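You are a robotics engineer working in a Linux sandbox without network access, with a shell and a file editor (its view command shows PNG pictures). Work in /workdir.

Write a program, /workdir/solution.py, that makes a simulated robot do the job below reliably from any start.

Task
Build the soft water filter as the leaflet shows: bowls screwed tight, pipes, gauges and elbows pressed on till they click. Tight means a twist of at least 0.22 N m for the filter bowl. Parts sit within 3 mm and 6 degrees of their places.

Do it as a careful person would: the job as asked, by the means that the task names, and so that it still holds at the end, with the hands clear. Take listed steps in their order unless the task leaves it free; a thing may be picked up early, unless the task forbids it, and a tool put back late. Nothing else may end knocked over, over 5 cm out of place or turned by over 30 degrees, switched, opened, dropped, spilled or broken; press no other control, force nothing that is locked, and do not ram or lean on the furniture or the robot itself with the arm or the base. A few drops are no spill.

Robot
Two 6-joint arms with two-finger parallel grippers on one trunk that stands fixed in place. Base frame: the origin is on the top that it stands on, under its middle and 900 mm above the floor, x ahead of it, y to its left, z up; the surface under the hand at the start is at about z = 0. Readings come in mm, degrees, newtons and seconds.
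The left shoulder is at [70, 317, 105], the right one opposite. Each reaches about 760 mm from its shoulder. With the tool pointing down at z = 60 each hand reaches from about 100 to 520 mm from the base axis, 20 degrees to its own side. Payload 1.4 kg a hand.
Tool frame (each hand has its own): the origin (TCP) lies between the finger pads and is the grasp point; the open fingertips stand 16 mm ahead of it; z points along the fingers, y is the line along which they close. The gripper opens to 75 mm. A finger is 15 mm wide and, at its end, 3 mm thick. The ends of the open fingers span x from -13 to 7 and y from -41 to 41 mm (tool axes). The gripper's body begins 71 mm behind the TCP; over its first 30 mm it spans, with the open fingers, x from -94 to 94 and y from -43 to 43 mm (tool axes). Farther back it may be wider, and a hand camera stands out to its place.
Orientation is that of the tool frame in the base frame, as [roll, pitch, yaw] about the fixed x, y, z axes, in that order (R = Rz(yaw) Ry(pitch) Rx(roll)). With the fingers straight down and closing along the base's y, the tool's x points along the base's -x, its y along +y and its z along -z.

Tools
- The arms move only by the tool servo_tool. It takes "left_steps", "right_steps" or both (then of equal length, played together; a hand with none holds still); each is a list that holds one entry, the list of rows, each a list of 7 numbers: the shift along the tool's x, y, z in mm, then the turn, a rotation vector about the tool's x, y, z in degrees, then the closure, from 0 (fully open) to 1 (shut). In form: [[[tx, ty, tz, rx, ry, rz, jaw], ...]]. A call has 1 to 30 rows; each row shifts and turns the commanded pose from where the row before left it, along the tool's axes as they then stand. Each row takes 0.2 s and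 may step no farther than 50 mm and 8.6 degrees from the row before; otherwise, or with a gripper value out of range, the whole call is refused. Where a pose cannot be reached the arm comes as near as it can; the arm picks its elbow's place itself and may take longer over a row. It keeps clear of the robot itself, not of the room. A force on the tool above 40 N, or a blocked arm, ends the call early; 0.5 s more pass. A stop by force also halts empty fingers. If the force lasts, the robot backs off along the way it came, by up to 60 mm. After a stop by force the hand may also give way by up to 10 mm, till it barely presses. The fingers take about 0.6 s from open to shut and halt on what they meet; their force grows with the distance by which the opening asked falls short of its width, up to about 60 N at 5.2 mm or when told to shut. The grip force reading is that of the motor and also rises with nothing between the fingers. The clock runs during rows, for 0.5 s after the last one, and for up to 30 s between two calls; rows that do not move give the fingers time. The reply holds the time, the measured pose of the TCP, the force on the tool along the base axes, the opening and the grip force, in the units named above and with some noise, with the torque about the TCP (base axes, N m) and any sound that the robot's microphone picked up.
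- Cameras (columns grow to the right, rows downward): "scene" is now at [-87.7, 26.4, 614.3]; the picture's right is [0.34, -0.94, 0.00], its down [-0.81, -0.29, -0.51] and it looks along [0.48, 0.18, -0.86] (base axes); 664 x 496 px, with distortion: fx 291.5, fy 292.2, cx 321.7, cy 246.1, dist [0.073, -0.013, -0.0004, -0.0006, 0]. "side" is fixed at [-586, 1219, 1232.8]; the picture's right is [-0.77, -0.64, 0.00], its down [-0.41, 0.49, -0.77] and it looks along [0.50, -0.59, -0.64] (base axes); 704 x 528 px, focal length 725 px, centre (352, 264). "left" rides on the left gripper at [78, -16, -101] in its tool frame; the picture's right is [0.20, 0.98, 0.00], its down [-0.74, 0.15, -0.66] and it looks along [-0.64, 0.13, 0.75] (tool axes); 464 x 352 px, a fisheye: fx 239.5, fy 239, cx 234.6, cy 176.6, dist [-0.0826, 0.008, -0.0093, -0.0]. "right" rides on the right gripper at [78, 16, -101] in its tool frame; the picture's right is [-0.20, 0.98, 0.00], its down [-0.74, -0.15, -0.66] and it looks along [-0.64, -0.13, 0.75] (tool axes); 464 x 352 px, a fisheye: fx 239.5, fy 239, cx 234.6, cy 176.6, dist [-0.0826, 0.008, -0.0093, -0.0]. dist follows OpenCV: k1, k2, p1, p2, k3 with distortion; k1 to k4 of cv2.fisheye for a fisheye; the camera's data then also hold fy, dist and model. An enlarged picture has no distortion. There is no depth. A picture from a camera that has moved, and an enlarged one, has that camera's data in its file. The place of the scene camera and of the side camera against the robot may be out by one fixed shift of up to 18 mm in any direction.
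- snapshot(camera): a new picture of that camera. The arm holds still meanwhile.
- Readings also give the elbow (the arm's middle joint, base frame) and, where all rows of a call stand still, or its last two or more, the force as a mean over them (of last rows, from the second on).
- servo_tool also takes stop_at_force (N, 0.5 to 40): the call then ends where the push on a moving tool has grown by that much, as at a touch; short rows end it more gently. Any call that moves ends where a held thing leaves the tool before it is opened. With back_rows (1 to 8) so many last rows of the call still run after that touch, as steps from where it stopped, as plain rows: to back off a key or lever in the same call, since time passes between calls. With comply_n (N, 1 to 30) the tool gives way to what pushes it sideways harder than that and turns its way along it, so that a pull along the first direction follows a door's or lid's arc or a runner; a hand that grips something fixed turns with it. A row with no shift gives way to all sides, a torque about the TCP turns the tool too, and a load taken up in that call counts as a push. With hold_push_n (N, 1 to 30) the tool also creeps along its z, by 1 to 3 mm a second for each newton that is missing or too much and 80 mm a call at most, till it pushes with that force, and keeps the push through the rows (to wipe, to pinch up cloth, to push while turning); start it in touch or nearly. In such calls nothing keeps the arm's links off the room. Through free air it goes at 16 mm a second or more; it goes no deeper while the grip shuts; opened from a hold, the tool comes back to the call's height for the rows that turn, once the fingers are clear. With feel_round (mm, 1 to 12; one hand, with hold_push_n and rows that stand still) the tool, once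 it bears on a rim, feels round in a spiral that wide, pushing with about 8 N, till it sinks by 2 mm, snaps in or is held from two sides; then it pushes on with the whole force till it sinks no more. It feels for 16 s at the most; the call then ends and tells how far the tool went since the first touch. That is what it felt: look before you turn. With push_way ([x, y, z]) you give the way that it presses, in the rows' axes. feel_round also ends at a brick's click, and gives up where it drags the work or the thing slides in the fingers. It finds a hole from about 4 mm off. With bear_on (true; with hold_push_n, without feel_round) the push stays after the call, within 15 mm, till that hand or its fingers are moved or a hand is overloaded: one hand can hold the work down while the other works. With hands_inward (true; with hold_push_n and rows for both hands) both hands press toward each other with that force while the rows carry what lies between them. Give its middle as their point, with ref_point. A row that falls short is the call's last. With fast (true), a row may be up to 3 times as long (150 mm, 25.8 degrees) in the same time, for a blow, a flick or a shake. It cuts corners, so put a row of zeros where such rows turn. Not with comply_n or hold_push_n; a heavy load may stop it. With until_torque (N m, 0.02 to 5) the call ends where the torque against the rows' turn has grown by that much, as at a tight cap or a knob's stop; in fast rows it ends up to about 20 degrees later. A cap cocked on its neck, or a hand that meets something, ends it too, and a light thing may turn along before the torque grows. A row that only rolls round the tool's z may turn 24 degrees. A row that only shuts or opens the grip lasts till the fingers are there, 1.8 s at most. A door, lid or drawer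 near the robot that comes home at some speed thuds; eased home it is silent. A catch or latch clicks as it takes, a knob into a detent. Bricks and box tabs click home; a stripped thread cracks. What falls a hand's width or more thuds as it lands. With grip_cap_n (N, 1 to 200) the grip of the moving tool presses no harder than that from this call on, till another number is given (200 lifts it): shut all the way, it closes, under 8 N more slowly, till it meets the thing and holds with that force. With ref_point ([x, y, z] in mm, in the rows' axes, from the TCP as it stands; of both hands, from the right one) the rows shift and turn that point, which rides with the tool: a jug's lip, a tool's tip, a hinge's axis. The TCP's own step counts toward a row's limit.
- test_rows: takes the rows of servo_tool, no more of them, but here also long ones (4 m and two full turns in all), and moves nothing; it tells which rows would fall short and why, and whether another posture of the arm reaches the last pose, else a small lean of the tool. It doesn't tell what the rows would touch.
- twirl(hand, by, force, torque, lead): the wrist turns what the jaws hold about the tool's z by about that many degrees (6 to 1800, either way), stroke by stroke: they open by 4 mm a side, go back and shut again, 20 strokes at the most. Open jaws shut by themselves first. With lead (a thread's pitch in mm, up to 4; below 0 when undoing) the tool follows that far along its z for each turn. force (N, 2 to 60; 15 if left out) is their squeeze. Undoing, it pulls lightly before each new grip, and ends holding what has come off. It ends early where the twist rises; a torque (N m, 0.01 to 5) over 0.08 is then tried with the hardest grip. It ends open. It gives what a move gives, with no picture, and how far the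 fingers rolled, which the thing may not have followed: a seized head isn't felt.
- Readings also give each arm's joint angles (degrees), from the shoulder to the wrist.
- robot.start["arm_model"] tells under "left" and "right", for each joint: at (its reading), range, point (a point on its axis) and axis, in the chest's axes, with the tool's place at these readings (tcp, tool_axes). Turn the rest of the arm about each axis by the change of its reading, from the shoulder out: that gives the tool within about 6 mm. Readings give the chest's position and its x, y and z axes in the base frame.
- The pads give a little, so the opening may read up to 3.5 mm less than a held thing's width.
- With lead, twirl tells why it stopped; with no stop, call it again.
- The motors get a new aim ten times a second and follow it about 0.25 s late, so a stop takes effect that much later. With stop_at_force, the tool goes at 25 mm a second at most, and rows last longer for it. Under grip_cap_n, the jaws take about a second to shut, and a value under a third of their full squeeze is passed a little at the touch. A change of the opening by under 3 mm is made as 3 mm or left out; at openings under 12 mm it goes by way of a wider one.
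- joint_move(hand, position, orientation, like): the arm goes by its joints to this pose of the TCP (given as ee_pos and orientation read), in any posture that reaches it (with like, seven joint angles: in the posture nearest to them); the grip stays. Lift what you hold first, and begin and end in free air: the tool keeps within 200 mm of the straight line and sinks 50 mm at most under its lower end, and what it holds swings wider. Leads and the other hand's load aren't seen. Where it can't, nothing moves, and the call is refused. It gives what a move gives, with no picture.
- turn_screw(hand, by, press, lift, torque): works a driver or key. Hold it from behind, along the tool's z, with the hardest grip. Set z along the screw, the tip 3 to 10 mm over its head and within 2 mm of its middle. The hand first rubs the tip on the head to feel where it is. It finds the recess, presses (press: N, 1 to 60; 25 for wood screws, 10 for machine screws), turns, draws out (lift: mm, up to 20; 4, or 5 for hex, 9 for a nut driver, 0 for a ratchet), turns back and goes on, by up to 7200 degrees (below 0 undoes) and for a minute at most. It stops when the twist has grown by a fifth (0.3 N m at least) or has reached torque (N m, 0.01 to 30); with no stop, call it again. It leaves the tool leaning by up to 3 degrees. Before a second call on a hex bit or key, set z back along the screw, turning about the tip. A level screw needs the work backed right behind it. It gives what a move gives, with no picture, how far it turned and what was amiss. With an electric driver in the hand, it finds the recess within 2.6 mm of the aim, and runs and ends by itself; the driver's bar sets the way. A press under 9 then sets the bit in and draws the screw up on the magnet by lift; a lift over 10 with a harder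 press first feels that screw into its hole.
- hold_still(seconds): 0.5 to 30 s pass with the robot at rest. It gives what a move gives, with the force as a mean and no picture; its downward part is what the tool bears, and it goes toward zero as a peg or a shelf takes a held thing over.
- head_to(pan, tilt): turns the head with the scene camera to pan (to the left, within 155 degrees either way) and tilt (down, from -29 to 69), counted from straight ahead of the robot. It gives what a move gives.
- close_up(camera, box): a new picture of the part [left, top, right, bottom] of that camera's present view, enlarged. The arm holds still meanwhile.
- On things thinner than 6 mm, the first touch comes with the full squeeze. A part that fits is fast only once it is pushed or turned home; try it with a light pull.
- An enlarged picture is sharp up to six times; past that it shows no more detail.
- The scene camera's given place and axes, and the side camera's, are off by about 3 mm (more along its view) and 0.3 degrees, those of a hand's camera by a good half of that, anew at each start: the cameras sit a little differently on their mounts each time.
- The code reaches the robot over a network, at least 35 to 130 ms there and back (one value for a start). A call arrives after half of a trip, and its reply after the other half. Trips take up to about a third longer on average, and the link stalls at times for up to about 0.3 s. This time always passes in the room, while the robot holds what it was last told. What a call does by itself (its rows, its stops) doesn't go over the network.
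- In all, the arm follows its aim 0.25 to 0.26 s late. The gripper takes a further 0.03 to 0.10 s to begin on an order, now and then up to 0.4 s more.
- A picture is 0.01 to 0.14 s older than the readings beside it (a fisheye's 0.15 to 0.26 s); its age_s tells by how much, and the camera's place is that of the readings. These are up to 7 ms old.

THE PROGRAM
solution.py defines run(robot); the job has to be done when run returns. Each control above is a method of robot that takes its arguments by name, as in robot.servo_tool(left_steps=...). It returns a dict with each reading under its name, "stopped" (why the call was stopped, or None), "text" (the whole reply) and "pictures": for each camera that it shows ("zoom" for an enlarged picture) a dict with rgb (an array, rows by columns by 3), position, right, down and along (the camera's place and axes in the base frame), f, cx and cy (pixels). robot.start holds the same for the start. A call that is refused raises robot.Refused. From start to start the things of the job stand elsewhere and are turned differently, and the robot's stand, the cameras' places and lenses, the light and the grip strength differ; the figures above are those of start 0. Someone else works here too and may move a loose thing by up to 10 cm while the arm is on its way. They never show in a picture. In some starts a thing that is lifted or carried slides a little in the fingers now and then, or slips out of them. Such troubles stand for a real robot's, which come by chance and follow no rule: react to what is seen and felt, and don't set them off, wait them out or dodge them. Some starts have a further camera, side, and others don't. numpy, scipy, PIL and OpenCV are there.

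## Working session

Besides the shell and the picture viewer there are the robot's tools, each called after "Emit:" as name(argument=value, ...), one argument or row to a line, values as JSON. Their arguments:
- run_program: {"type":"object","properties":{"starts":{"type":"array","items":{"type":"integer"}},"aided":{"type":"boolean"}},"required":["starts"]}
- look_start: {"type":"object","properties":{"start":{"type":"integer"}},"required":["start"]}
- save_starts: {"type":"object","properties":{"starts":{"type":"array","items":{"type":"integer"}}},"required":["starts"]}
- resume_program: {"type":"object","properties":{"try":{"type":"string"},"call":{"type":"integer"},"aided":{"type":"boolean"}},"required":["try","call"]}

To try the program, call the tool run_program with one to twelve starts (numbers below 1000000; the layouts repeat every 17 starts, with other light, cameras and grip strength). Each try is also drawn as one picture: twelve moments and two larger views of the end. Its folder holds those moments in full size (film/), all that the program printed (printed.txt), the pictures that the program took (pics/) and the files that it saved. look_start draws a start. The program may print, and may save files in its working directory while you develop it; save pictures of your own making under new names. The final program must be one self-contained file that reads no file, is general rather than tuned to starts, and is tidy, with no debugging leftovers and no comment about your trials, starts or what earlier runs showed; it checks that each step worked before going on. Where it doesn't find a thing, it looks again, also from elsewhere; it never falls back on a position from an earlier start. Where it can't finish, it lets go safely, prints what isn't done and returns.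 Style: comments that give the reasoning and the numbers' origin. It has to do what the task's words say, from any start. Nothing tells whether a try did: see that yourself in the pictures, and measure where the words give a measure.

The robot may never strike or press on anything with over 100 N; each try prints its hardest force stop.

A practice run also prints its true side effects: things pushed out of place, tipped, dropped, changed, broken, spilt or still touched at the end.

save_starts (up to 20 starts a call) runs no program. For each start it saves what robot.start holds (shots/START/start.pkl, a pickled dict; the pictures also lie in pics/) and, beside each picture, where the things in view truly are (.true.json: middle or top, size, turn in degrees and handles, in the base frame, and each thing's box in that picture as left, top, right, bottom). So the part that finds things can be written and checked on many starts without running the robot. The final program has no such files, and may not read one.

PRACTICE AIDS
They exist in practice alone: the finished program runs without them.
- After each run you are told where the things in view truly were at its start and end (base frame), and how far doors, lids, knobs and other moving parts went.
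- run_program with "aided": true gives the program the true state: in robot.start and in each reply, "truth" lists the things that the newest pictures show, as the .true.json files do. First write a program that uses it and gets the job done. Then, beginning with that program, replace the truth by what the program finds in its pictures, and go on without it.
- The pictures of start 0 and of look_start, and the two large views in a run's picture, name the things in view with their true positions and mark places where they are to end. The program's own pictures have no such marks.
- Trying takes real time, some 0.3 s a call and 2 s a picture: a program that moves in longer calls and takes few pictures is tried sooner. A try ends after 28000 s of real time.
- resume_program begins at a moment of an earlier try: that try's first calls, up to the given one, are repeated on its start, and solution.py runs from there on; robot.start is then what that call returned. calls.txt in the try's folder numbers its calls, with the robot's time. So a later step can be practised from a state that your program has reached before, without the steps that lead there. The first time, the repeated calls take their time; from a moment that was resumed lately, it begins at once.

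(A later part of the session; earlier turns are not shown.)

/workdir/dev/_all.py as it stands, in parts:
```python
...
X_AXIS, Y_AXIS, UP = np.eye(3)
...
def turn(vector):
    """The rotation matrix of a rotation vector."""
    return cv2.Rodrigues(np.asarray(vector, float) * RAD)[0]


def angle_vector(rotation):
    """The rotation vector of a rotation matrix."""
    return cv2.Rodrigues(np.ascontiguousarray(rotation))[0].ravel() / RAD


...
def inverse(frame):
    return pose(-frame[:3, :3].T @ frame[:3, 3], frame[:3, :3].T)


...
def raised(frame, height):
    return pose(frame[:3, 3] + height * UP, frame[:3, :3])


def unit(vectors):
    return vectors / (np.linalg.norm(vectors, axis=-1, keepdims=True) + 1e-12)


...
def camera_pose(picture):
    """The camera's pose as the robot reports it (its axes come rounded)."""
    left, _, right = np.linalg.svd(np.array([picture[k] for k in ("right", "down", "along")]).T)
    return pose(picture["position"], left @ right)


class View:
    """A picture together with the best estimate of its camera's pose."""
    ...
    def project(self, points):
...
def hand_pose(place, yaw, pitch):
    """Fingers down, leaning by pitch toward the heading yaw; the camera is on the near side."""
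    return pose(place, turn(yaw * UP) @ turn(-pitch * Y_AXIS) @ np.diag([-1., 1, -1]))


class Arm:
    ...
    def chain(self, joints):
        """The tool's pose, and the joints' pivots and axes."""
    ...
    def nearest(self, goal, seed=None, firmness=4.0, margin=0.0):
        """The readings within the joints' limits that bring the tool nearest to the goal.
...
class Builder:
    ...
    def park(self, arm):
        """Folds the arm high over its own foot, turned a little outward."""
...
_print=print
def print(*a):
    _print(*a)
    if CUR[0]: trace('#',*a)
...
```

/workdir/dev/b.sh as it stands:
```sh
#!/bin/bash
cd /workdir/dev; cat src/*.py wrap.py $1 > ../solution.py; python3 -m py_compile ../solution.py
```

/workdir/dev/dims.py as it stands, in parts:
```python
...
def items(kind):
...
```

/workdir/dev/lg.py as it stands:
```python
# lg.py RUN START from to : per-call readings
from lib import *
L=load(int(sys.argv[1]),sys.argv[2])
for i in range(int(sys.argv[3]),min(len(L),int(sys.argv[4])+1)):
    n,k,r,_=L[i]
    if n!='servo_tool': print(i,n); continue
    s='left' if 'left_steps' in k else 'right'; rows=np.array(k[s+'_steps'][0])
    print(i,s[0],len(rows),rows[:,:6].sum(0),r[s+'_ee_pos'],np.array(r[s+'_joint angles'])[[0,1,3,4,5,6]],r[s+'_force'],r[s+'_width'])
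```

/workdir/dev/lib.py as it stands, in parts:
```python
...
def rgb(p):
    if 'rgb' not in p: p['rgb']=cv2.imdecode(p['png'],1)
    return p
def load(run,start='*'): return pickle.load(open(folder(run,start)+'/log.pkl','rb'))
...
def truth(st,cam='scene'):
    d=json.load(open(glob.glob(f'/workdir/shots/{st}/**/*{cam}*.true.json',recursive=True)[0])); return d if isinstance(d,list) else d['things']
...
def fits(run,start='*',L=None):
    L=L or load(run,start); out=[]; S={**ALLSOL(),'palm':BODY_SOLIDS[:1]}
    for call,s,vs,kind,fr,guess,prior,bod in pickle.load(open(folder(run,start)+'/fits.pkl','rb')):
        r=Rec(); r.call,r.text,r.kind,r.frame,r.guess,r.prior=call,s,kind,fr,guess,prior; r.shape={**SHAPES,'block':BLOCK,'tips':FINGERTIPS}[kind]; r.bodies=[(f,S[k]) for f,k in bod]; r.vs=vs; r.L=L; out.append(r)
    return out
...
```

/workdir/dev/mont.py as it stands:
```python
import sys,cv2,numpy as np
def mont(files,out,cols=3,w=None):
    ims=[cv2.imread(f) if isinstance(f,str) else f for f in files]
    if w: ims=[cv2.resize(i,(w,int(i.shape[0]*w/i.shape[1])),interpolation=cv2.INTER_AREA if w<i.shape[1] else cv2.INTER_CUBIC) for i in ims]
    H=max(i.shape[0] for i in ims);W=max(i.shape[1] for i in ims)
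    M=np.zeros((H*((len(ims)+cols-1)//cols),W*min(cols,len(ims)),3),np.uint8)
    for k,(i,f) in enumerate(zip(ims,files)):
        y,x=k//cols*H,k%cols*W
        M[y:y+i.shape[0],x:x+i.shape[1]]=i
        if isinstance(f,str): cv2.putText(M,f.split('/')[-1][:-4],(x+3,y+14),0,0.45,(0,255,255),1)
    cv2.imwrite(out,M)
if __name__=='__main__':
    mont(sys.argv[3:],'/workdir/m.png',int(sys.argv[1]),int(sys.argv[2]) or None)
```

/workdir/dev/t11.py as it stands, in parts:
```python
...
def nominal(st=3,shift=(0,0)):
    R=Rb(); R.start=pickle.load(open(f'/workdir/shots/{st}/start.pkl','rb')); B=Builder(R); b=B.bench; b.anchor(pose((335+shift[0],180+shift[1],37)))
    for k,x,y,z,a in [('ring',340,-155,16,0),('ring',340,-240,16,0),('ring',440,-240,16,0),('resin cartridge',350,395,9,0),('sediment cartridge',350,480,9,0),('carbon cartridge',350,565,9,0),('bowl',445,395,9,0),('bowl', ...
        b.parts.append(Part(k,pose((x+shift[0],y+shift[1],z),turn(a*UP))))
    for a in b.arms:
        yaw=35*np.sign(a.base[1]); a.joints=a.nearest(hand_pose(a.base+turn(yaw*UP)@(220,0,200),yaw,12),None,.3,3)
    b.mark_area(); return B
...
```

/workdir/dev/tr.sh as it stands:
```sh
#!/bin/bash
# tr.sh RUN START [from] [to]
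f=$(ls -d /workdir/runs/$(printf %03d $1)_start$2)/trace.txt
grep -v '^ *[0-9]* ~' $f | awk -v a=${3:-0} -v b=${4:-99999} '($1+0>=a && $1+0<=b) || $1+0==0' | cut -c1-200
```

```bash
cd /workdir/dev && ./tr.sh 23 26 720 760 | cut -c1-150; python3 lg.py 23 26 722 733; cat lib.py; ls t2*.py; head -30 t24.py
```

```text
 721    block left [-0.4 -0.1  0.4  0.   0.   0.1] s0.98 c0.91 v0.55 q0.92 n296
 722    review [-0.1  0.3  0.3] 0.63 0.01 s0.76 c0.72 v1.00 q0.61 n109
 723    checkpoint sediment bowl 723
 723  SEAT sediment bowl left [417.5 575.   17.6] pitch 30 yaw 30.8 -14.2 cost 0.52 0.53 0.15
 726    block left [0. 0. 0. 0. 0. 0.] s0.00 c0.00 v0.00 q0.00 n0
 727    inspect bowl [ 3.7  0.2  1.2 -0.5 -0.4 -0. ] [421.2 575.2  18.8] s0.85 c0.73 v1.00 q0.69 n125
 732  # sediment bowl: the left hand does not get to its place
 734  SEAT sediment bowl left [420.3 575.2  17.9] pitch 30 yaw 30.8 -14.2 cost 0.52 0.58 0.15
 737    block left [0. 0. 0. 0. 0. 0.] s0.00 c0.00 v0.00 q0.00 n0
 738    inspect bowl [ 1.1 -1.1  0.9 -0.1  0.1 -0. ] [421.5 574.1  18.8] s0.88 c0.60 v1.00 q0.63 n129
 743  # sediment bowl: the left hand does not get to its place
 745  SEAT sediment bowl left [421.2 574.1  18.2] pitch 30 yaw 30.8 -14.2 cost 0.52 0.61 0.15
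 748    block left [0. 0. 0. 0. 0. 0.] s0.00 c0.00 v0.00 q0.00 n0
 749    inspect bowl [-1.2  2.1  0.3 -0.   0.1  0. ] [420.  576.2  18.5] s0.86 c0.68 v1.00 q0.67 n126
 753    inspect bowl [ 0.2  0.4  0.3 -0.   0.1  0. ] [420.3 576.3  18.6] s0.88 c0.62 v1.00 q0.65 n130
 756    gripped 54.0 50.5
 757    held bowl [-0.   0.1 -0.2  0.1 -0.1 -0. ] [39.2 -0.  76.9] s0.91 c0.65 v0.80 q0.68 n107
 760    block left [ 0.6 -0.7  0.3 -0.2 -0.1  0. ] s1.00 c0.94 v0.15 q0.28 n73
722 close_up
723 l 5 [ -2.8   3.4 -34.5  -0.2   0.3  -0.3] [360.2, 194.2, 166.1] [18.1 18.1 73.7 86.  93.7 24.2] [-1.7, 0.3, -1.3] 67.0
724 l 26 [-159.4  318.9   85.7   -4.8  -23.3  -22.7] [430.8, 570.2, 132.8] [-35.3  25.   74.   52.6  90.6  -5.4] [0.6, 0.6, 3.7] 67.0
725 l 4 [0. 0. 0. 0. 0. 0.] [429.0, 568.3, 131.6] [-35.3  24.4  75.2  52.   90.7  -5.4] [0.2, -0.5, 1.7] 72.9
726 snapshot
727 close_up
728 l 5 [ 6.4 -6.  18.2  0.8  0.9 -0.4] [437.4, 573.5, 130.0] [-35.1  24.4  76.2  48.7  90.9  -4.9] [-0.6, -0.5, 5.6] 72.9
729 l 6 [ 5.  -1.9  1.2  0.6  1.2  0.6] [437.8, 574.0, 129.3] [-35.1  24.4  76.5  48.3  91.   -5.3] [-0.2, 0.5, 6.0] 72.9
730 l 6 [ 4.  -3.2  3.3  0.6  1.  -0.5] [437.5, 573.5, 129.1] [-35.1  24.5  76.4  48.5  91.   -5.2] [-2.1, -1.6, 6.2] 72.9
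731 l 6 [ 3.8 -2.6  4.1  0.6  0.9  0.2] [437.2, 573.3, 128.8] [-35.1  24.5  76.4  48.4  91.   -5.2] [-3.3, -1.0, 7.8] 72.9
732 l 6 [ 4.  -2.8  3.3  0.6  1.   0.1] [437.8, 571.9, 126.5] [-35.   24.5  76.8  48.3  90.8  -5.1] [-3.4, -1.6, 7.2] 72.9
733 l 4 [0. 0. 0. 0. 0. 0.] [437.8, 571.9, 126.5] [-35.   24.5  76.8  48.3  90.8  -5.1] [-3.1, -0.6, 7.4] 72.9
import glob,pickle,time,sys,json
_src=''.join(open(f).read() for f in sorted(glob.glob('/workdir/dev/src/*.py')))+open('/workdir/dev/wrap.py').read()
open('/workdir/dev/_all.py','w').write(_src)
exec(compile(_src,'/workdir/dev/_all.py','exec'))
from mont import mont
def folder(run,start='*'): return glob.glob(f'/workdir/runs/{run:03d}_start{start}')[0]
def rgb(p):
    if 'rgb' not in p: p['rgb']=cv2.imdecode(p['png'],1)
    return p
def load(run,start='*'): return pickle.load(open(folder(run,start)+'/log.pkl','rb'))
def pics(run,start='*'):
    L=load(run,start); out=[]
    for i,e in enumerate(L):
        n,k,r=e[:3]
        if 'left_ee_pos' in r: last=r
        for c,p in r.get('pictures',{}).items():
            p=rgb(dict(p)); p['cam']=k.get('camera',c); p['call']=i; p['last']=last; out.append(p)
    return out,L
def readtool(p,h=None):
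    from scipy.spatial.transform import Rotation as Rot
    h=h or p['cam']; return pose(p['last'][h+'_ee_pos'],Rot.from_euler('xyz',p['last'][h+'_orientation'],degrees=True).as_matrix())
def show(fits,vi=0,crop=True,size=460,view=None,text=None):
    fits=fits if isinstance(fits,list) else [fits]; v=view or fits[0].views[vi]; im=v.picture['rgb'][...,::-1].copy(); U=[]
    for f in fits:
        eye=v.frame[:3,3]; rows=f.shape.outline(apply(inverse(f.frame),eye)); X=apply(f.frame,rows[:,:3]); hid=hidden(eye,X,f.bodies); U+=list(zip(v.project(X),hid))
    P=np.array([u for u,_ in U]); H,W=im.shape[:2]; x0=y0=0; s=size/max(H,W)
    if crop:
        lo=np.clip(P.min(0),0,[W,H]);hi=np.clip(P.max(0),0,[W,H]); c=(lo+hi)/2; r=min(max((hi-lo).max()*.7,10),max(H,W)/2); x0,y0=c-r; s=size/(2*r)
    M=np.array([[s,0,-x0*s],[0,s,-y0*s]]); im=cv2.warpAffine(im,M,(size,size if crop else int(H*s)),flags=cv2.INTER_CUBIC)
    for u,hid in U:
        if np.abs(u).max()<5000: cv2.circle(im,(int((u[0]-x0)*s*16),int((u[1]-y0)*s*16)),14,(0,0,255) if hid else (0,255,255),-1,cv2.LINE_AA,4)
    cv2.putText(im,text or str(fits[0]),(3,im.shape[0]-6),0,.45,(255,255,0),1)
    return im
def truth(st,cam='scene'):
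    d=json.load(open(glob.glob(f'/workdir/shots/{st}/**/*{cam}*.true.json',recursive=True)[0])); return d if isinstance(d,list) else d['things']
class Rec: pass
def fits(run,start='*',L=None):
    L=L or load(run,start); out=[]; S={**ALLSOL(),'palm':BODY_SOLIDS[:1]}
    for call,s,vs,kind,fr,guess,prior,bod in pickle.load(open(folder(run,start)+'/fits.pkl','rb')):
        r=Rec(); r.call,r.text,r.kind,r.frame,r.guess,r.prior=call,s,kind,fr,guess,prior; r.shape={**SHAPES,'block':BLOCK,'tips':FINGERTIPS}[kind]; r.bodies=[(f,S[k]) for f,k in bod]; r.vs=vs; r.L=L; out.append(r)
    return out
Rec.views=property(lambda r:[View(rgb(r.L[i[0]][2]['pictures'][i[1]]),f) for i,f in r.vs])
t2.py
t20.py
t21.py
t22.py
t23.py
t24.py
from lib import *
np.set_printoptions(precision=1,suppress=True,linewidth=200)
L=load(20,sys.argv[1]); side='left'
def rd(r):
    ro,pi,ya=r[side+'_orientation']; return pose(r[side+'_ee_pos'],turn(ya*UP)@turn(pi*Y_AXIS)@turn(ro*X_AXIS))
for dec in (9,2,1):
    cmd=rd(L[0][2]); out=[]; n=0
    for i,(nm,k,r,_) in enumerate(L):
        if nm=='servo_tool' and side+'_steps' in k:
            for row in np.round(k[side+'_steps'][0],dec): cmd=cmd@pose(row[:3],turn(row[3:6])); n+=1
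            if r['stopped']: cmd=rd(r); print('stop',i)
            out.append((i,difference(cmd,rd(r))))
    print(dec,n)
    if dec!=2:
      for c in range(0,len(out)-20,len(out)//14): print('  ',out[c][0],np.median([d for _,d in out[c:c+len(out)//14]],0))
print(set(l[:60] for e in L for l in e[2]['text'].split('\n') if not l.startswith(('left_','right_','chest','head pan','clock','left joints','right joints')) and 'times; it' not in l))
```

```bash
cd /workdir/dev && python3 - <<'E'
from lib import *
L=load(23,'26')
ims=[]
for c,cam in ((726,'left'),(727,'zoom'),(748,'left')):
    ims.append(cv2.resize(rgb(L[c][2]['pictures'][cam])['rgb'][...,::-1],(600,455)))
for cam in L[0][2]['pictures']:
    if cam in('scene','side'): ims.append(cv2.resize(rgb(L[0][2]['pictures'][cam])['rgb'][...,::-1],(900,675)))
top=np.hstack(ims[:3]); bot=np.hstack(ims[3:]); bot=np.pad(bot,((0,0),(0,1800-bot.shape[1]),(0,0)))
cv2.imwrite('/workdir/m.png',np.vstack([top,bot]))
E
python3 lg.py 23 26 745 755
```

```text
745 l 6 [ -4.8  -3.4 -27.3   1.    3.1  -0.1] [427.0, 554.1, 139.0] [-34.6  27.5  67.6  61.6  89.1  -4.8] [-1.7, 0.0, -0.5] 72.9
746 l 5 [ 3.8  4.8 16.  -1.5 -2.7  0.2] [430.0, 559.7, 117.5] [-34.7  26.8  73.9  54.5  89.6  -5. ] [1.9, 1.5, 0.6] 72.9
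747 l 4 [0. 0. 0. 0. 0. 0.] [429.9, 559.7, 117.5] [-34.7  26.8  73.9  54.5  89.6  -5. ] [1.4, 1.5, 0.3] 72.9
748 snapshot
749 close_up
750 l 4 [ 4.   2.1  9.8 -0.1 -0.3 -0. ] [430.2, 561.0, 108.0] [-34.9  26.3  77.   51.2  89.6  -5.2] [2.1, 0.6, 0.7] 72.9
751 l 3 [-6.9  1.2 -3.7 -0.3 -1.2 -0.2] [430.3, 562.4, 108.6] [-34.9  26.2  77.   51.   89.9  -5.1] [0.3, 0.0, -0.2] 72.9
752 l 3 [-1.5  0.2 -1.2 -0.  -0.3  0.2] [430.6, 563.6, 110.5] [-34.9  26.1  76.9  50.9  90.2  -5.2] [1.0, 0.8, 0.4] 72.9
753 close_up
754 l 5 [19.2 -3.  31.2  0.8  1.7 -0.3] [431.6, 564.0, 89.2] [-35.   26.1  81.8  45.6  89.9  -5.2] [-0.6, -1.2, 0.3] 72.9
755 l 3 [-1.8  1.2 -0.2 -0.5 -0.2  0. ] [431.4, 564.4, 88.3] [-34.9  26.2  81.8  45.6  90.1  -5.1] [-1.1, 0.0, 0.1] 72.9
```

View /workdir/m.png

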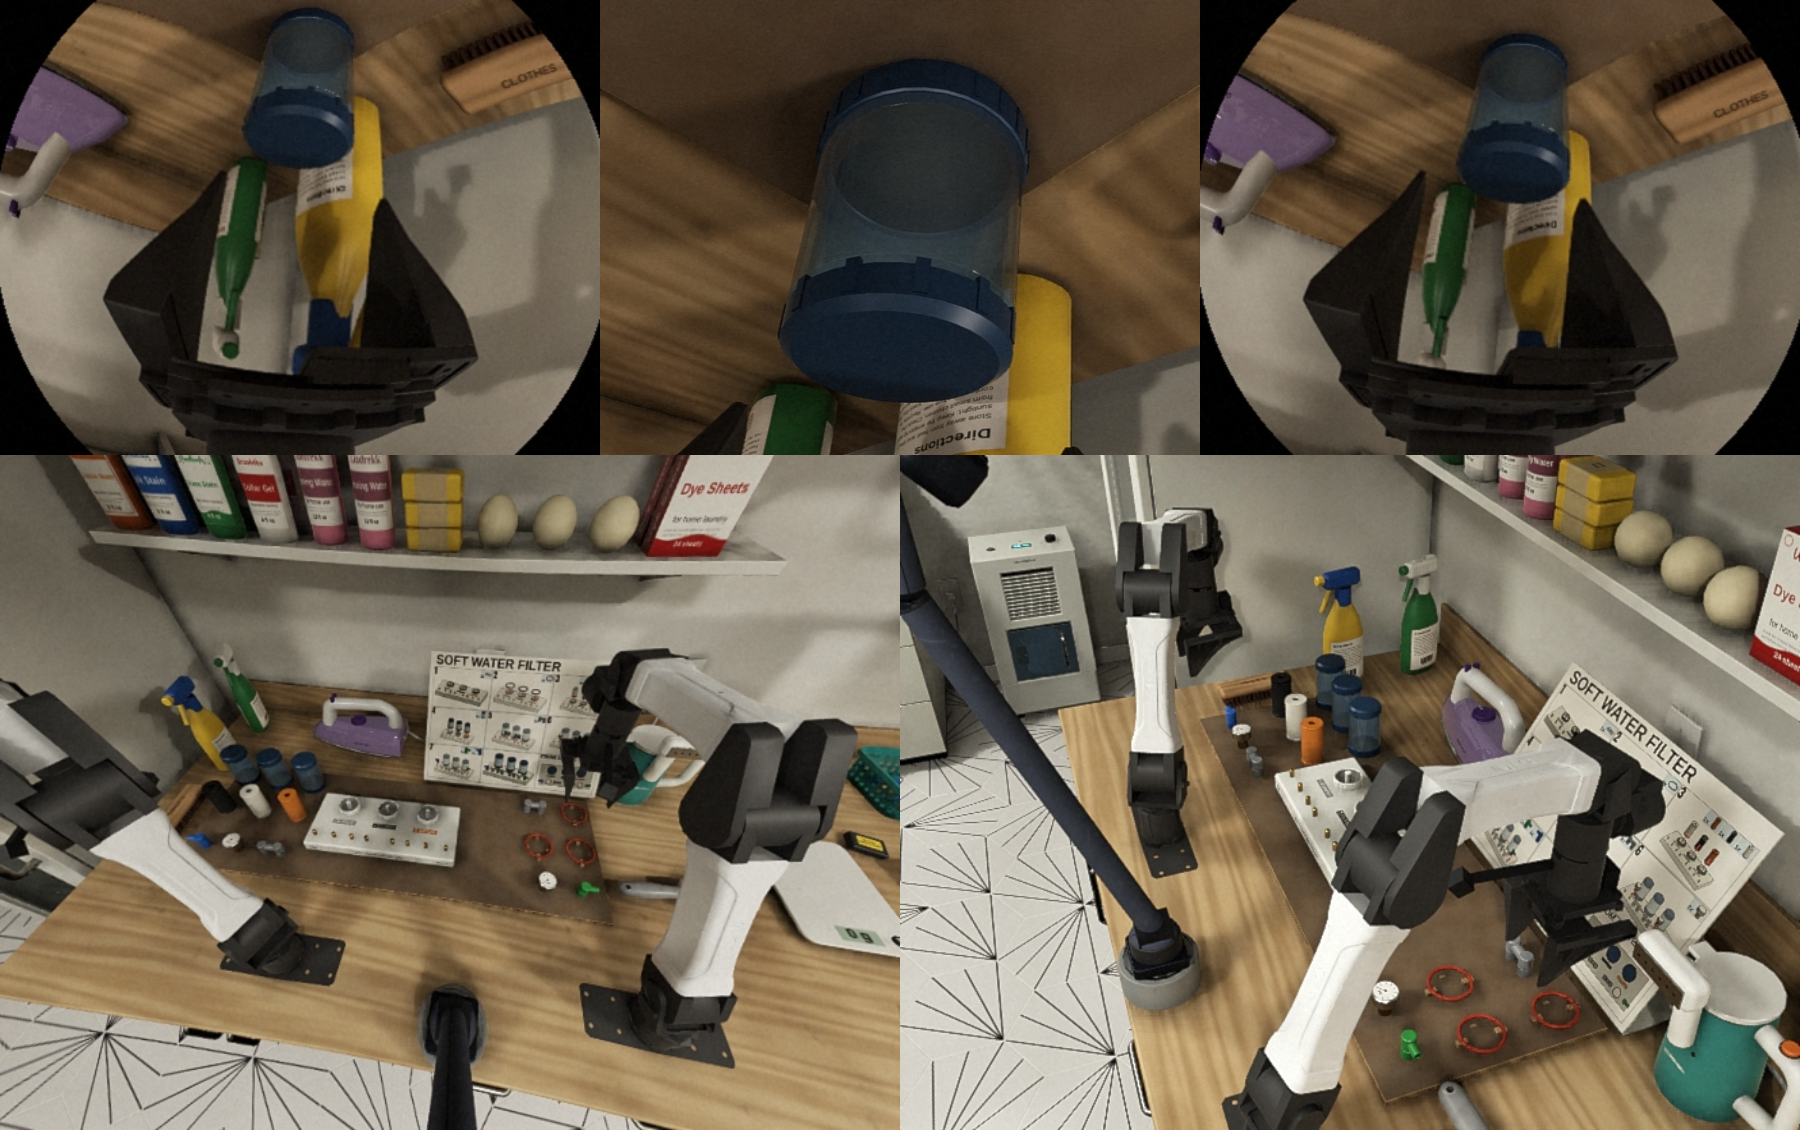

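```bash
cd /workdir/dev && ls ../shots | tr '\n' ' '; python3 - <<'E'
from lib import *
for st in (0,9):
  for cam in ('scene',):
    for t in truth(st,cam):
        n=t.get('name')
        if any(k in n for k in('ring','cartr','link','gauge','elbow')): continue
        print(st,{k:v for k,v in t.items() if k not in('box',)})
E
head -50 t23.py; grep -l "Builder" t*.py
```

```text
0 1 10 11 12 13 14 15 16 2 3 4 5 6 7 8 9 0 {'name': 'filter block', 'centre': [301.0, 186.0, 35.0], 'size': [320.0, 140.0, 52.0], 'yaw': -89.0, 'tilt': 0, 'foot_top_z': [9.0, 61.0]}
0 {'name': 'filter bowl', 'centre': [407.0, 403.0, 55.0], 'size': [57.0, 57.0, 92.0], 'yaw': -89.0, 'tilt': 0, 'foot_top_z': [9.0, 101.0]}
0 {'name': 'filter bowl', 'centre': [405.0, 488.0, 55.0], 'size': [57.0, 57.0, 92.0], 'yaw': -89.0, 'tilt': 0, 'foot_top_z': [9.0, 101.0]}
0 {'name': 'filter bowl', 'centre': [403.0, 573.0, 55.0], 'size': [57.0, 57.0, 92.0], 'yaw': -89.0, 'tilt': 0, 'foot_top_z': [9.0, 101.0]}
9 {'name': 'filter block', 'centre': [327.0, 187.0, 35.0], 'size': [320.0, 140.0, 52.0], 'yaw': -89.0, 'tilt': 0, 'foot_top_z': [9.0, 61.0]}
9 {'name': 'filter bowl', 'centre': [435.0, 403.0, 55.0], 'size': [57.0, 57.0, 92.0], 'yaw': -89.0, 'tilt': 0, 'foot_top_z': [9.0, 101.0]}
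9 {'name': 'filter bowl', 'centre': [434.0, 488.0, 55.0], 'size': [57.0, 57.0, 92.0], 'yaw': -89.0, 'tilt': 0, 'foot_top_z': [9.0, 101.0]}
9 {'name': 'filter bowl', 'centre': [433.0, 573.0, 55.0], 'size': [57.0, 57.0, 92.0], 'yaw': -89.0, 'tilt': 0, 'foot_top_z': [9.0, 101.0]}
import pickle,numpy as np
np.set_printoptions(precision=2,suppress=True,linewidth=200)
D=pickle.load(open('lag.pkl','rb'))
for (st,s),d in D.items():
  for H in (0,1):
    R=[[] for _ in range(6)]
    for e in d:
        if e['kind']!='move': continue
        held=e['g']>20 and e['w']>50 and e['z']>165
        if held!=H or (not H and (e['g']>5 or e['z']<95)): continue
        P=e['path']; dq=e['q']-e['q0']
        for j in range(6):
            dp=np.diff(P[:,j]); mv=dp[np.abs(dp)>.02]
            if len(mv) and abs(dq[j])>.15 and (np.sign(mv[-2:])==np.sign(dq[j])).all(): R[j].append((np.sign(dq[j]),P[-1,j]-e['q'][j]))
    if min(map(len,R))<3: continue
    o=[]
    for r in R:
        r=np.array(r); p,m=r[r[:,0]>0,1],r[r[:,0]<0,1]
        o.append('%5.2f+-%.2f(%.2f)'%((np.median(p)+np.median(m))/2,(np.median(p)-np.median(m))/2,1.5*np.median(np.abs(np.r_[p-np.median(p),m-np.median(m)]))))
    print(st,s[0],H,len(R[1]),*o)
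for (st,s),d in D.items():
    m=[(np.linalg.norm(e['T'][:3,3]-p['T'][:3,3]),e['i'],round(e['q'][2])) for p,e in zip(d,d[1:]) if e['kind']=='pic']
    print(st,s,np.percentile([x[0] for x in m],[50,90,97]).round(2),[(round(float(a),1),b,c) for a,b,c in sorted(m)[-4:]])
for e in D['20','left']:
    if 735<e['i']<752 and e['kind']=='move': print(e['i'],'dq',e['q']-e['q0'],'lag',e['path'][-1]-e['q'],e['unit'])
t11.py
```

```bash
cd /workdir/dev && python3 - <<'E'
from lib import *
ims=[]
for st in (1,3,6,8,9,13):
    S=pickle.load(open(f'/workdir/shots/{st}/start.pkl','rb')); t=[x for x in truth(st) if x['name']=='filter block'][0]
    im=S['pictures']['scene']['rgb'][100:400,60:640,::-1].copy(); cv2.putText(im,'%d %s'%(st,t['centre'][:2]),(3,290),0,.5,(255,255,0),1); ims.append(cv2.resize(im,None,fx=1.4,fy=1.4))
cv2.imwrite('/workdir/m.png',np.vstack([np.hstack(ims[i:i+2]) for i in (0,2,4)]))
E
cat t11.py
```

```text
from lib import *
class Rb: pass
def nominal(st=3,shift=(0,0)):
    R=Rb(); R.start=pickle.load(open(f'/workdir/shots/{st}/start.pkl','rb')); B=Builder(R); b=B.bench; b.anchor(pose((335+shift[0],180+shift[1],37)))
    for k,x,y,z,a in [('ring',340,-155,16,0),('ring',340,-240,16,0),('ring',440,-240,16,0),('resin cartridge',350,395,9,0),('sediment cartridge',350,480,9,0),('carbon cartridge',350,565,9,0),('bowl',445,395,9,0),('bowl',445,480,9,0),('bowl',445,565,9,0),('link pipe',250,402,9,0),('link pipe',440,-150,9,0),('gauge',250,480,9,0),('gauge',250,-160,9,0),('inlet elbow',250,550,9,0),('outlet elbow',250,-230,9,180)]:
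        b.parts.append(Part(k,pose((x+shift[0],y+shift[1],z),turn(a*UP))))
    for a in b.arms:
        yaw=35*np.sign(a.base[1]); a.joints=a.nearest(hand_pose(a.base+turn(yaw*UP)@(220,0,200),yaw,12),None,.3,3)
    b.mark_area(); return B
if __name__=='__main__':
  for sh in((0,0),(-48,10)):
    B=nominal(shift=sh); b=B.bench; print(b.arms[0].joints)
    for seat in b.seats:
        t=time.time(); p=B.plan(b.loose(seat.kind),seat)
        if p is None: print(seat.name,'NONE'); continue
        print(seat.name,p.arm.side,p.part.frame[:3,3],'pitch',p.grip.pitch,'w',p.grip.width,'yaw %.0f %.0f'%(heading(p.pick.tool[:3,1])-90,heading(p.place.tool[:3,1])-90),'cost %.1f %.1f'%(p.pick.cost,p.place.cost),p.place.joints,'gap %.1f'%Space(b,p.arm,p.part).gap(hand_solids(p.place.tool,p.grip.width+10)),'%.1fs'%(time.time()-t))
        seat.part=p.part; p.part.frame=b.place_of(seat)
```

View /workdir/m.png

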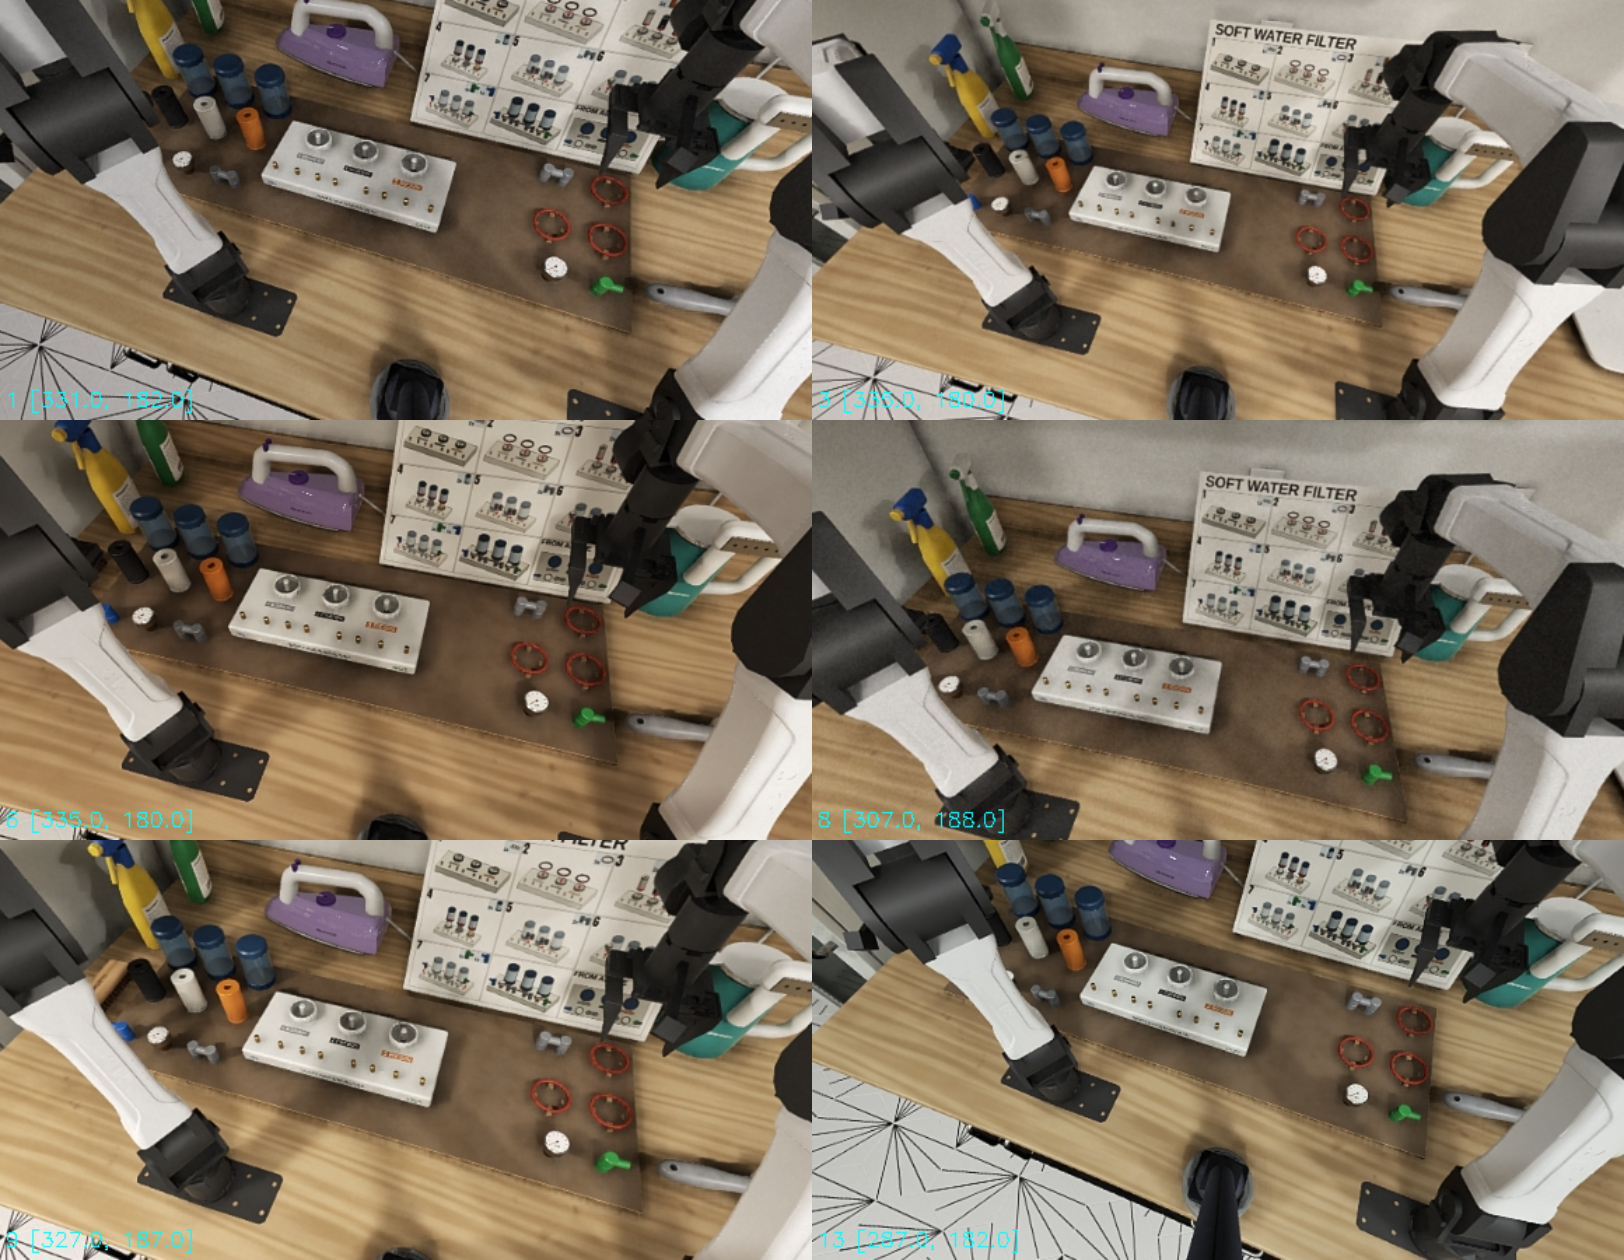

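```bash
cd /workdir/dev && python3 - <<'E'
from lib import *
L=load(23,'26')
P={c:rgb(L[0][2]['pictures'][c]) for c in('scene','side')}
# later scene picture with the arms parked
for i,e in enumerate(L[:12]):
    if e[0]=='snapshot' and 'scene' in e[2]['pictures']: P['scene']=rgb(e[2]['pictures']['scene']); print(i); break
a=cv2.resize(P['scene']['rgb'][120:290,100:300,::-1],None,fx=4,fy=4,interpolation=cv2.INTER_CUBIC)
b=cv2.resize(P['side']['rgb'][50:220,260:460,::-1],None,fx=4,fy=4,interpolation=cv2.INTER_CUBIC)
c=cv2.resize(P['scene']['rgb'][120:290,380:580,::-1],None,fx=4,fy=4,interpolation=cv2.INTER_CUBIC)
d=cv2.resize(P['side']['rgb'][340:510,504:704,::-1],None,fx=4,fy=4,interpolation=cv2.INTER_CUBIC)
cv2.imwrite('/workdir/m.png',np.vstack([np.hstack([a,b]),np.hstack([c,d])]))
E
```

```text
5
```

View /workdir/m.png

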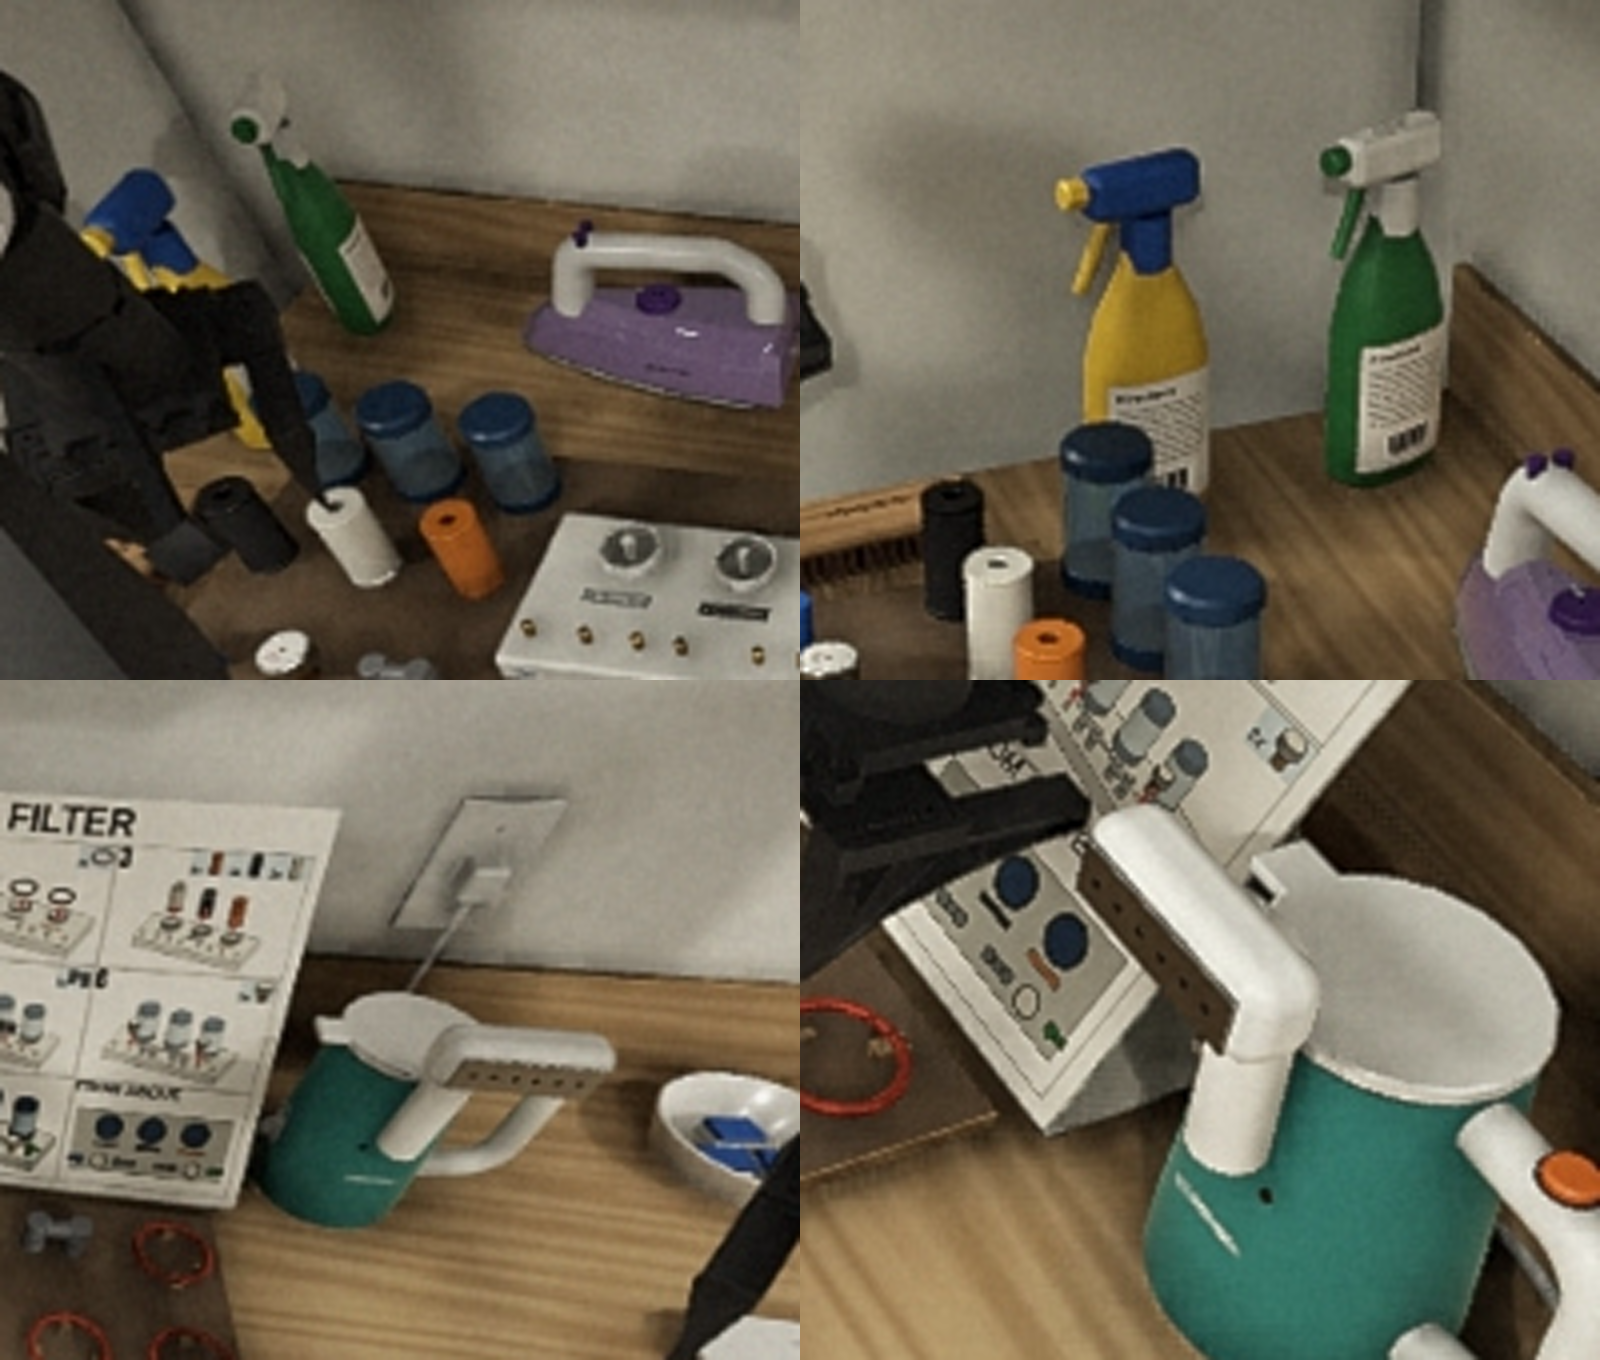

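```bash
cd /workdir/dev && cat > t25.py <<'E'
from lib import *
from scipy.optimize import least_squares
L=load(23,'26')
P={'side':rgb(L[0][2]['pictures']['side']),'scene':rgb(L[5][2]['pictures']['scene'])}
V={k:View(p,camera_pose(p)) for k,p in P.items()}
def tri(a,b):
    r=least_squares(lambda X:np.r_[V['scene'].project(X[None])[0]-a,V['side'].project(X[None])[0]-b],[400,0,100.]); return r.x,np.abs(r.fun).max()
A=lambda x,y:np.array([x/4+100,y/4+120]);B=lambda x,y:np.array([(x-800)/4+260,y/4+50]);C=lambda x,y:np.array([x/4+380,(y-680)/4+120]);D=lambda x,y:np.array([(x-800)/4+504,(y-680)/4+340])
for n,a,b in [('nozzle',A(92,243),B(1067,195)),('headback',A(160,178),B(1190,158)),('bowl2 top',A(392,403),B(1160,507)),('steam L',C(440,1040),D(1100,825)),('steam R',C(612,1052),D(1300,1000)),('leaflet BR',C(240,1207),D(1047,1133)),('ring',C(173,1250),D(835,1055)),('iron knob',A(582,232),B(1550,462))]: print(n,*tri(a,b))
for f in fits(23,'26',L):
    if f.call in (727,) : print(f.frame[:3,3])
E
python3 t25.py; grep "found" ../runs/023_start26/trace.txt | cut -c1-80
```

```text
nozzle [442.5 676.5 213.4] 0.06435796824513318
headback [516.7 668.6 226.6] 1.0112187459954498
bowl2 top [432.8 497.5  97.7] 0.93606857962547
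steam L [ 441.4 -325.5  230.8] 2.9573025148797285
steam R [ 446.9 -415.1  236.5] 0.09757455128328729
leaflet BR [ 484.6 -292.7   22.4] 0.2452465080604611
ring [ 428.  -233.1   25.2] 0.300819811389033
iron knob [626.6 401.  139.2] 0.008838875518023315
[421.2 575.2  18.8]
   9    found resin cartridge [328.9 405.9  16.8] 0.91
   9    found link pipe [227.1 409.9  17.5] 0.86
   9    found carbon cartridge [324.2 572.9  18.1] 0.85
   9    found bowl [421.2 404.5  18.5] 0.83
   9    found link pipe [ 425.2 -140.1   17.8] 0.81
   9    found outlet elbow [ 235.9 -222.5   17.6] 0.79
   9    found gauge [225.9 487.1  17.8] 0.79
   9    found sediment cartridge [326.4 489.3  17.6] 0.77
   9    found bowl [420.  488.8  19. ] 0.68
   9    found gauge [ 234.7 -152.3   18. ] 0.67
   9    found ring [ 325.8 -231.3   24.9] 0.67
   9    found ring [ 430.8 -232.7   18.8] 0.66
   9    found ring [ 330.6 -148.9   16.7] 0.63
  39    found inlet elbow [223.2 558.1  17.5] 0.80
  50    found bowl [417.5 575.   17.6] 0.67
```

```bash
cd /workdir/dev
cat > e9.py <<'E'
def main(R):
    B=Builder(R); arm=B.bench.arms[0]; B.park(arm); out=[]
    def test(goal):
        mid=raised(goal,40); mid[:3,3]+=unit((goal[:3,3]-arm.base)*(1,1,0))*60
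        fr=[arm.chain(arm.joints+arm.lag)[0],mid,goal]; st=[inverse(a)@b for a,b in zip(fr,fr[1:])]
        r=R._r.test_rows(left_steps=[[[*s[:3,3].tolist(),*angle_vector(s[:3,:3]).tolist(),0.3] for s in st]])
        return r['text']
    first=0
    for hd in (0,-25):
      for z in (30,60,110,170):
        for pitch,sw in ((0,0),(15,0),(30,0),(45,0),(15,45),(15,90),(38,45),(15,-90)):
            if hd and (z!=60): continue
            lo,hi=90,290; why=''
            for _ in range(6):
                r=(lo+hi)/2; g=hand_pose(arm.base+turn(hd*UP)@(r,0,z),hd+sw,pitch); t=test(g)
                if first<2: _print(t); first+=1
                if 'short' in t and 'row 2' in t: lo=r; why=t
                else: hi=r
            g=hand_pose(arm.base+turn(hd*UP)@(hi,0,z),hd+sw,pitch); q=arm.nearest(g)
            out.append((hd,z,pitch,sw,hi,q,why,g))
    pickle.dump(out,open('foot.pkl','wb'))
E
./b.sh e9.py
```

```text
(no output)
```

Emit:
run_program(
  starts=[0],
)

```text
start 0: the program ran to its end; ended at 18 s after 242 calls; force stops 0; side effects: none; picture: runs/024_start0/film.png
truly, at the start (base frame, mm): filter block middle [301.0, 186.0, 35.0], turned -89.0 degrees; sealing ring middle [312.0, -148.0, 19.0], turned -89.0 degrees; sediment cartridge middle [310.0, 487.0, 47.0], turned -89.0 degrees; sealing ring middle [313.0, -233.0, 19.0], turned -89.0 degrees; carbon cartridge middle [308.0, 572.0, 47.0], turned -89.0 degrees; sealing ring middle [413.0, -232.0, 19.0], turned -89.0 degrees; resin cartridge middle [312.0, 402.0, 47.0], turned -89.0 degrees; filter bowl middle [407.0, 403.0, 55.0], turned -89.0 degrees; filter bowl middle [405.0, 488.0, 55.0], turned -89.0 degrees; filter bowl middle [403.0, 573.0, 55.0], turned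 -89.0 degrees; inlet elbow middle [209.0, 562.0, 26.0], turned -89.0 degrees; outlet elbow middle [223.0, -233.0, 26.0], turned -89.0 degrees; pressure gauge middle [210.0, 485.0, 27.0], turned -89.0 degrees; link pipe middle [211.0, 407.0, 25.0], turned -89.0 degrees; pressure gauge middle [222.0, -155.0, 27.0], turned -89.0 degrees; link pipe middle [412.0, -142.0, 25.0], turned -89.0 degrees
truly, at the end (base frame, mm): filter block middle [301.0, 186.0, 35.0], turned -89.0 degrees; sealing ring middle [312.0, -148.0, 19.0], turned -89.0 degrees; sediment cartridge middle [310.0, 487.0, 47.0], turned -89.0 degrees; sealing ring middle [313.0, -233.0, 19.0], turned -89.0 degrees; carbon cartridge middle [308.0, 572.0, 47.0], turned -89.0 degrees; sealing ring middle [413.0, -232.0, 19.0], turned -89.0 degrees; resin cartridge middle [312.0, 402.0, 47.0], turned -89.0 degrees; filter bowl middle [407.0, 403.0, 55.0], turned -89.0 degrees; filter bowl middle [405.0, 488.0, 55.0], turned -89.0 degrees; filter bowl middle [403.0, 573.0, 55.0], turned -89.0 degrees; inlet elbow middle [209.0, 562.0, 26.0], turned -89.0 degrees; outlet elbow middle [223.0, -233.0, 26.0], turned -89.0 degrees; pressure gauge middle [210.0, 485.0, 27.0], turned -89.0 degrees; link pipe middle [211.0, 407.0, 25.0], turned -89.0 degrees; pressure gauge middle [222.0, -155.0, 27.0], turned -89.0 degrees; link pipe middle [412.0, -142.0, 25.0], turned -89.0 degrees
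every row is in reach
left hand would fall short: row 2 (row 2: the arm would meet the robot's body; short by 20.0 mm and 0.0 degrees; no clear posture reaches the last pose from here; it does with the tool turned by [0.0, 15.0, 0.0] degrees about the base axes)
cpu 1
```

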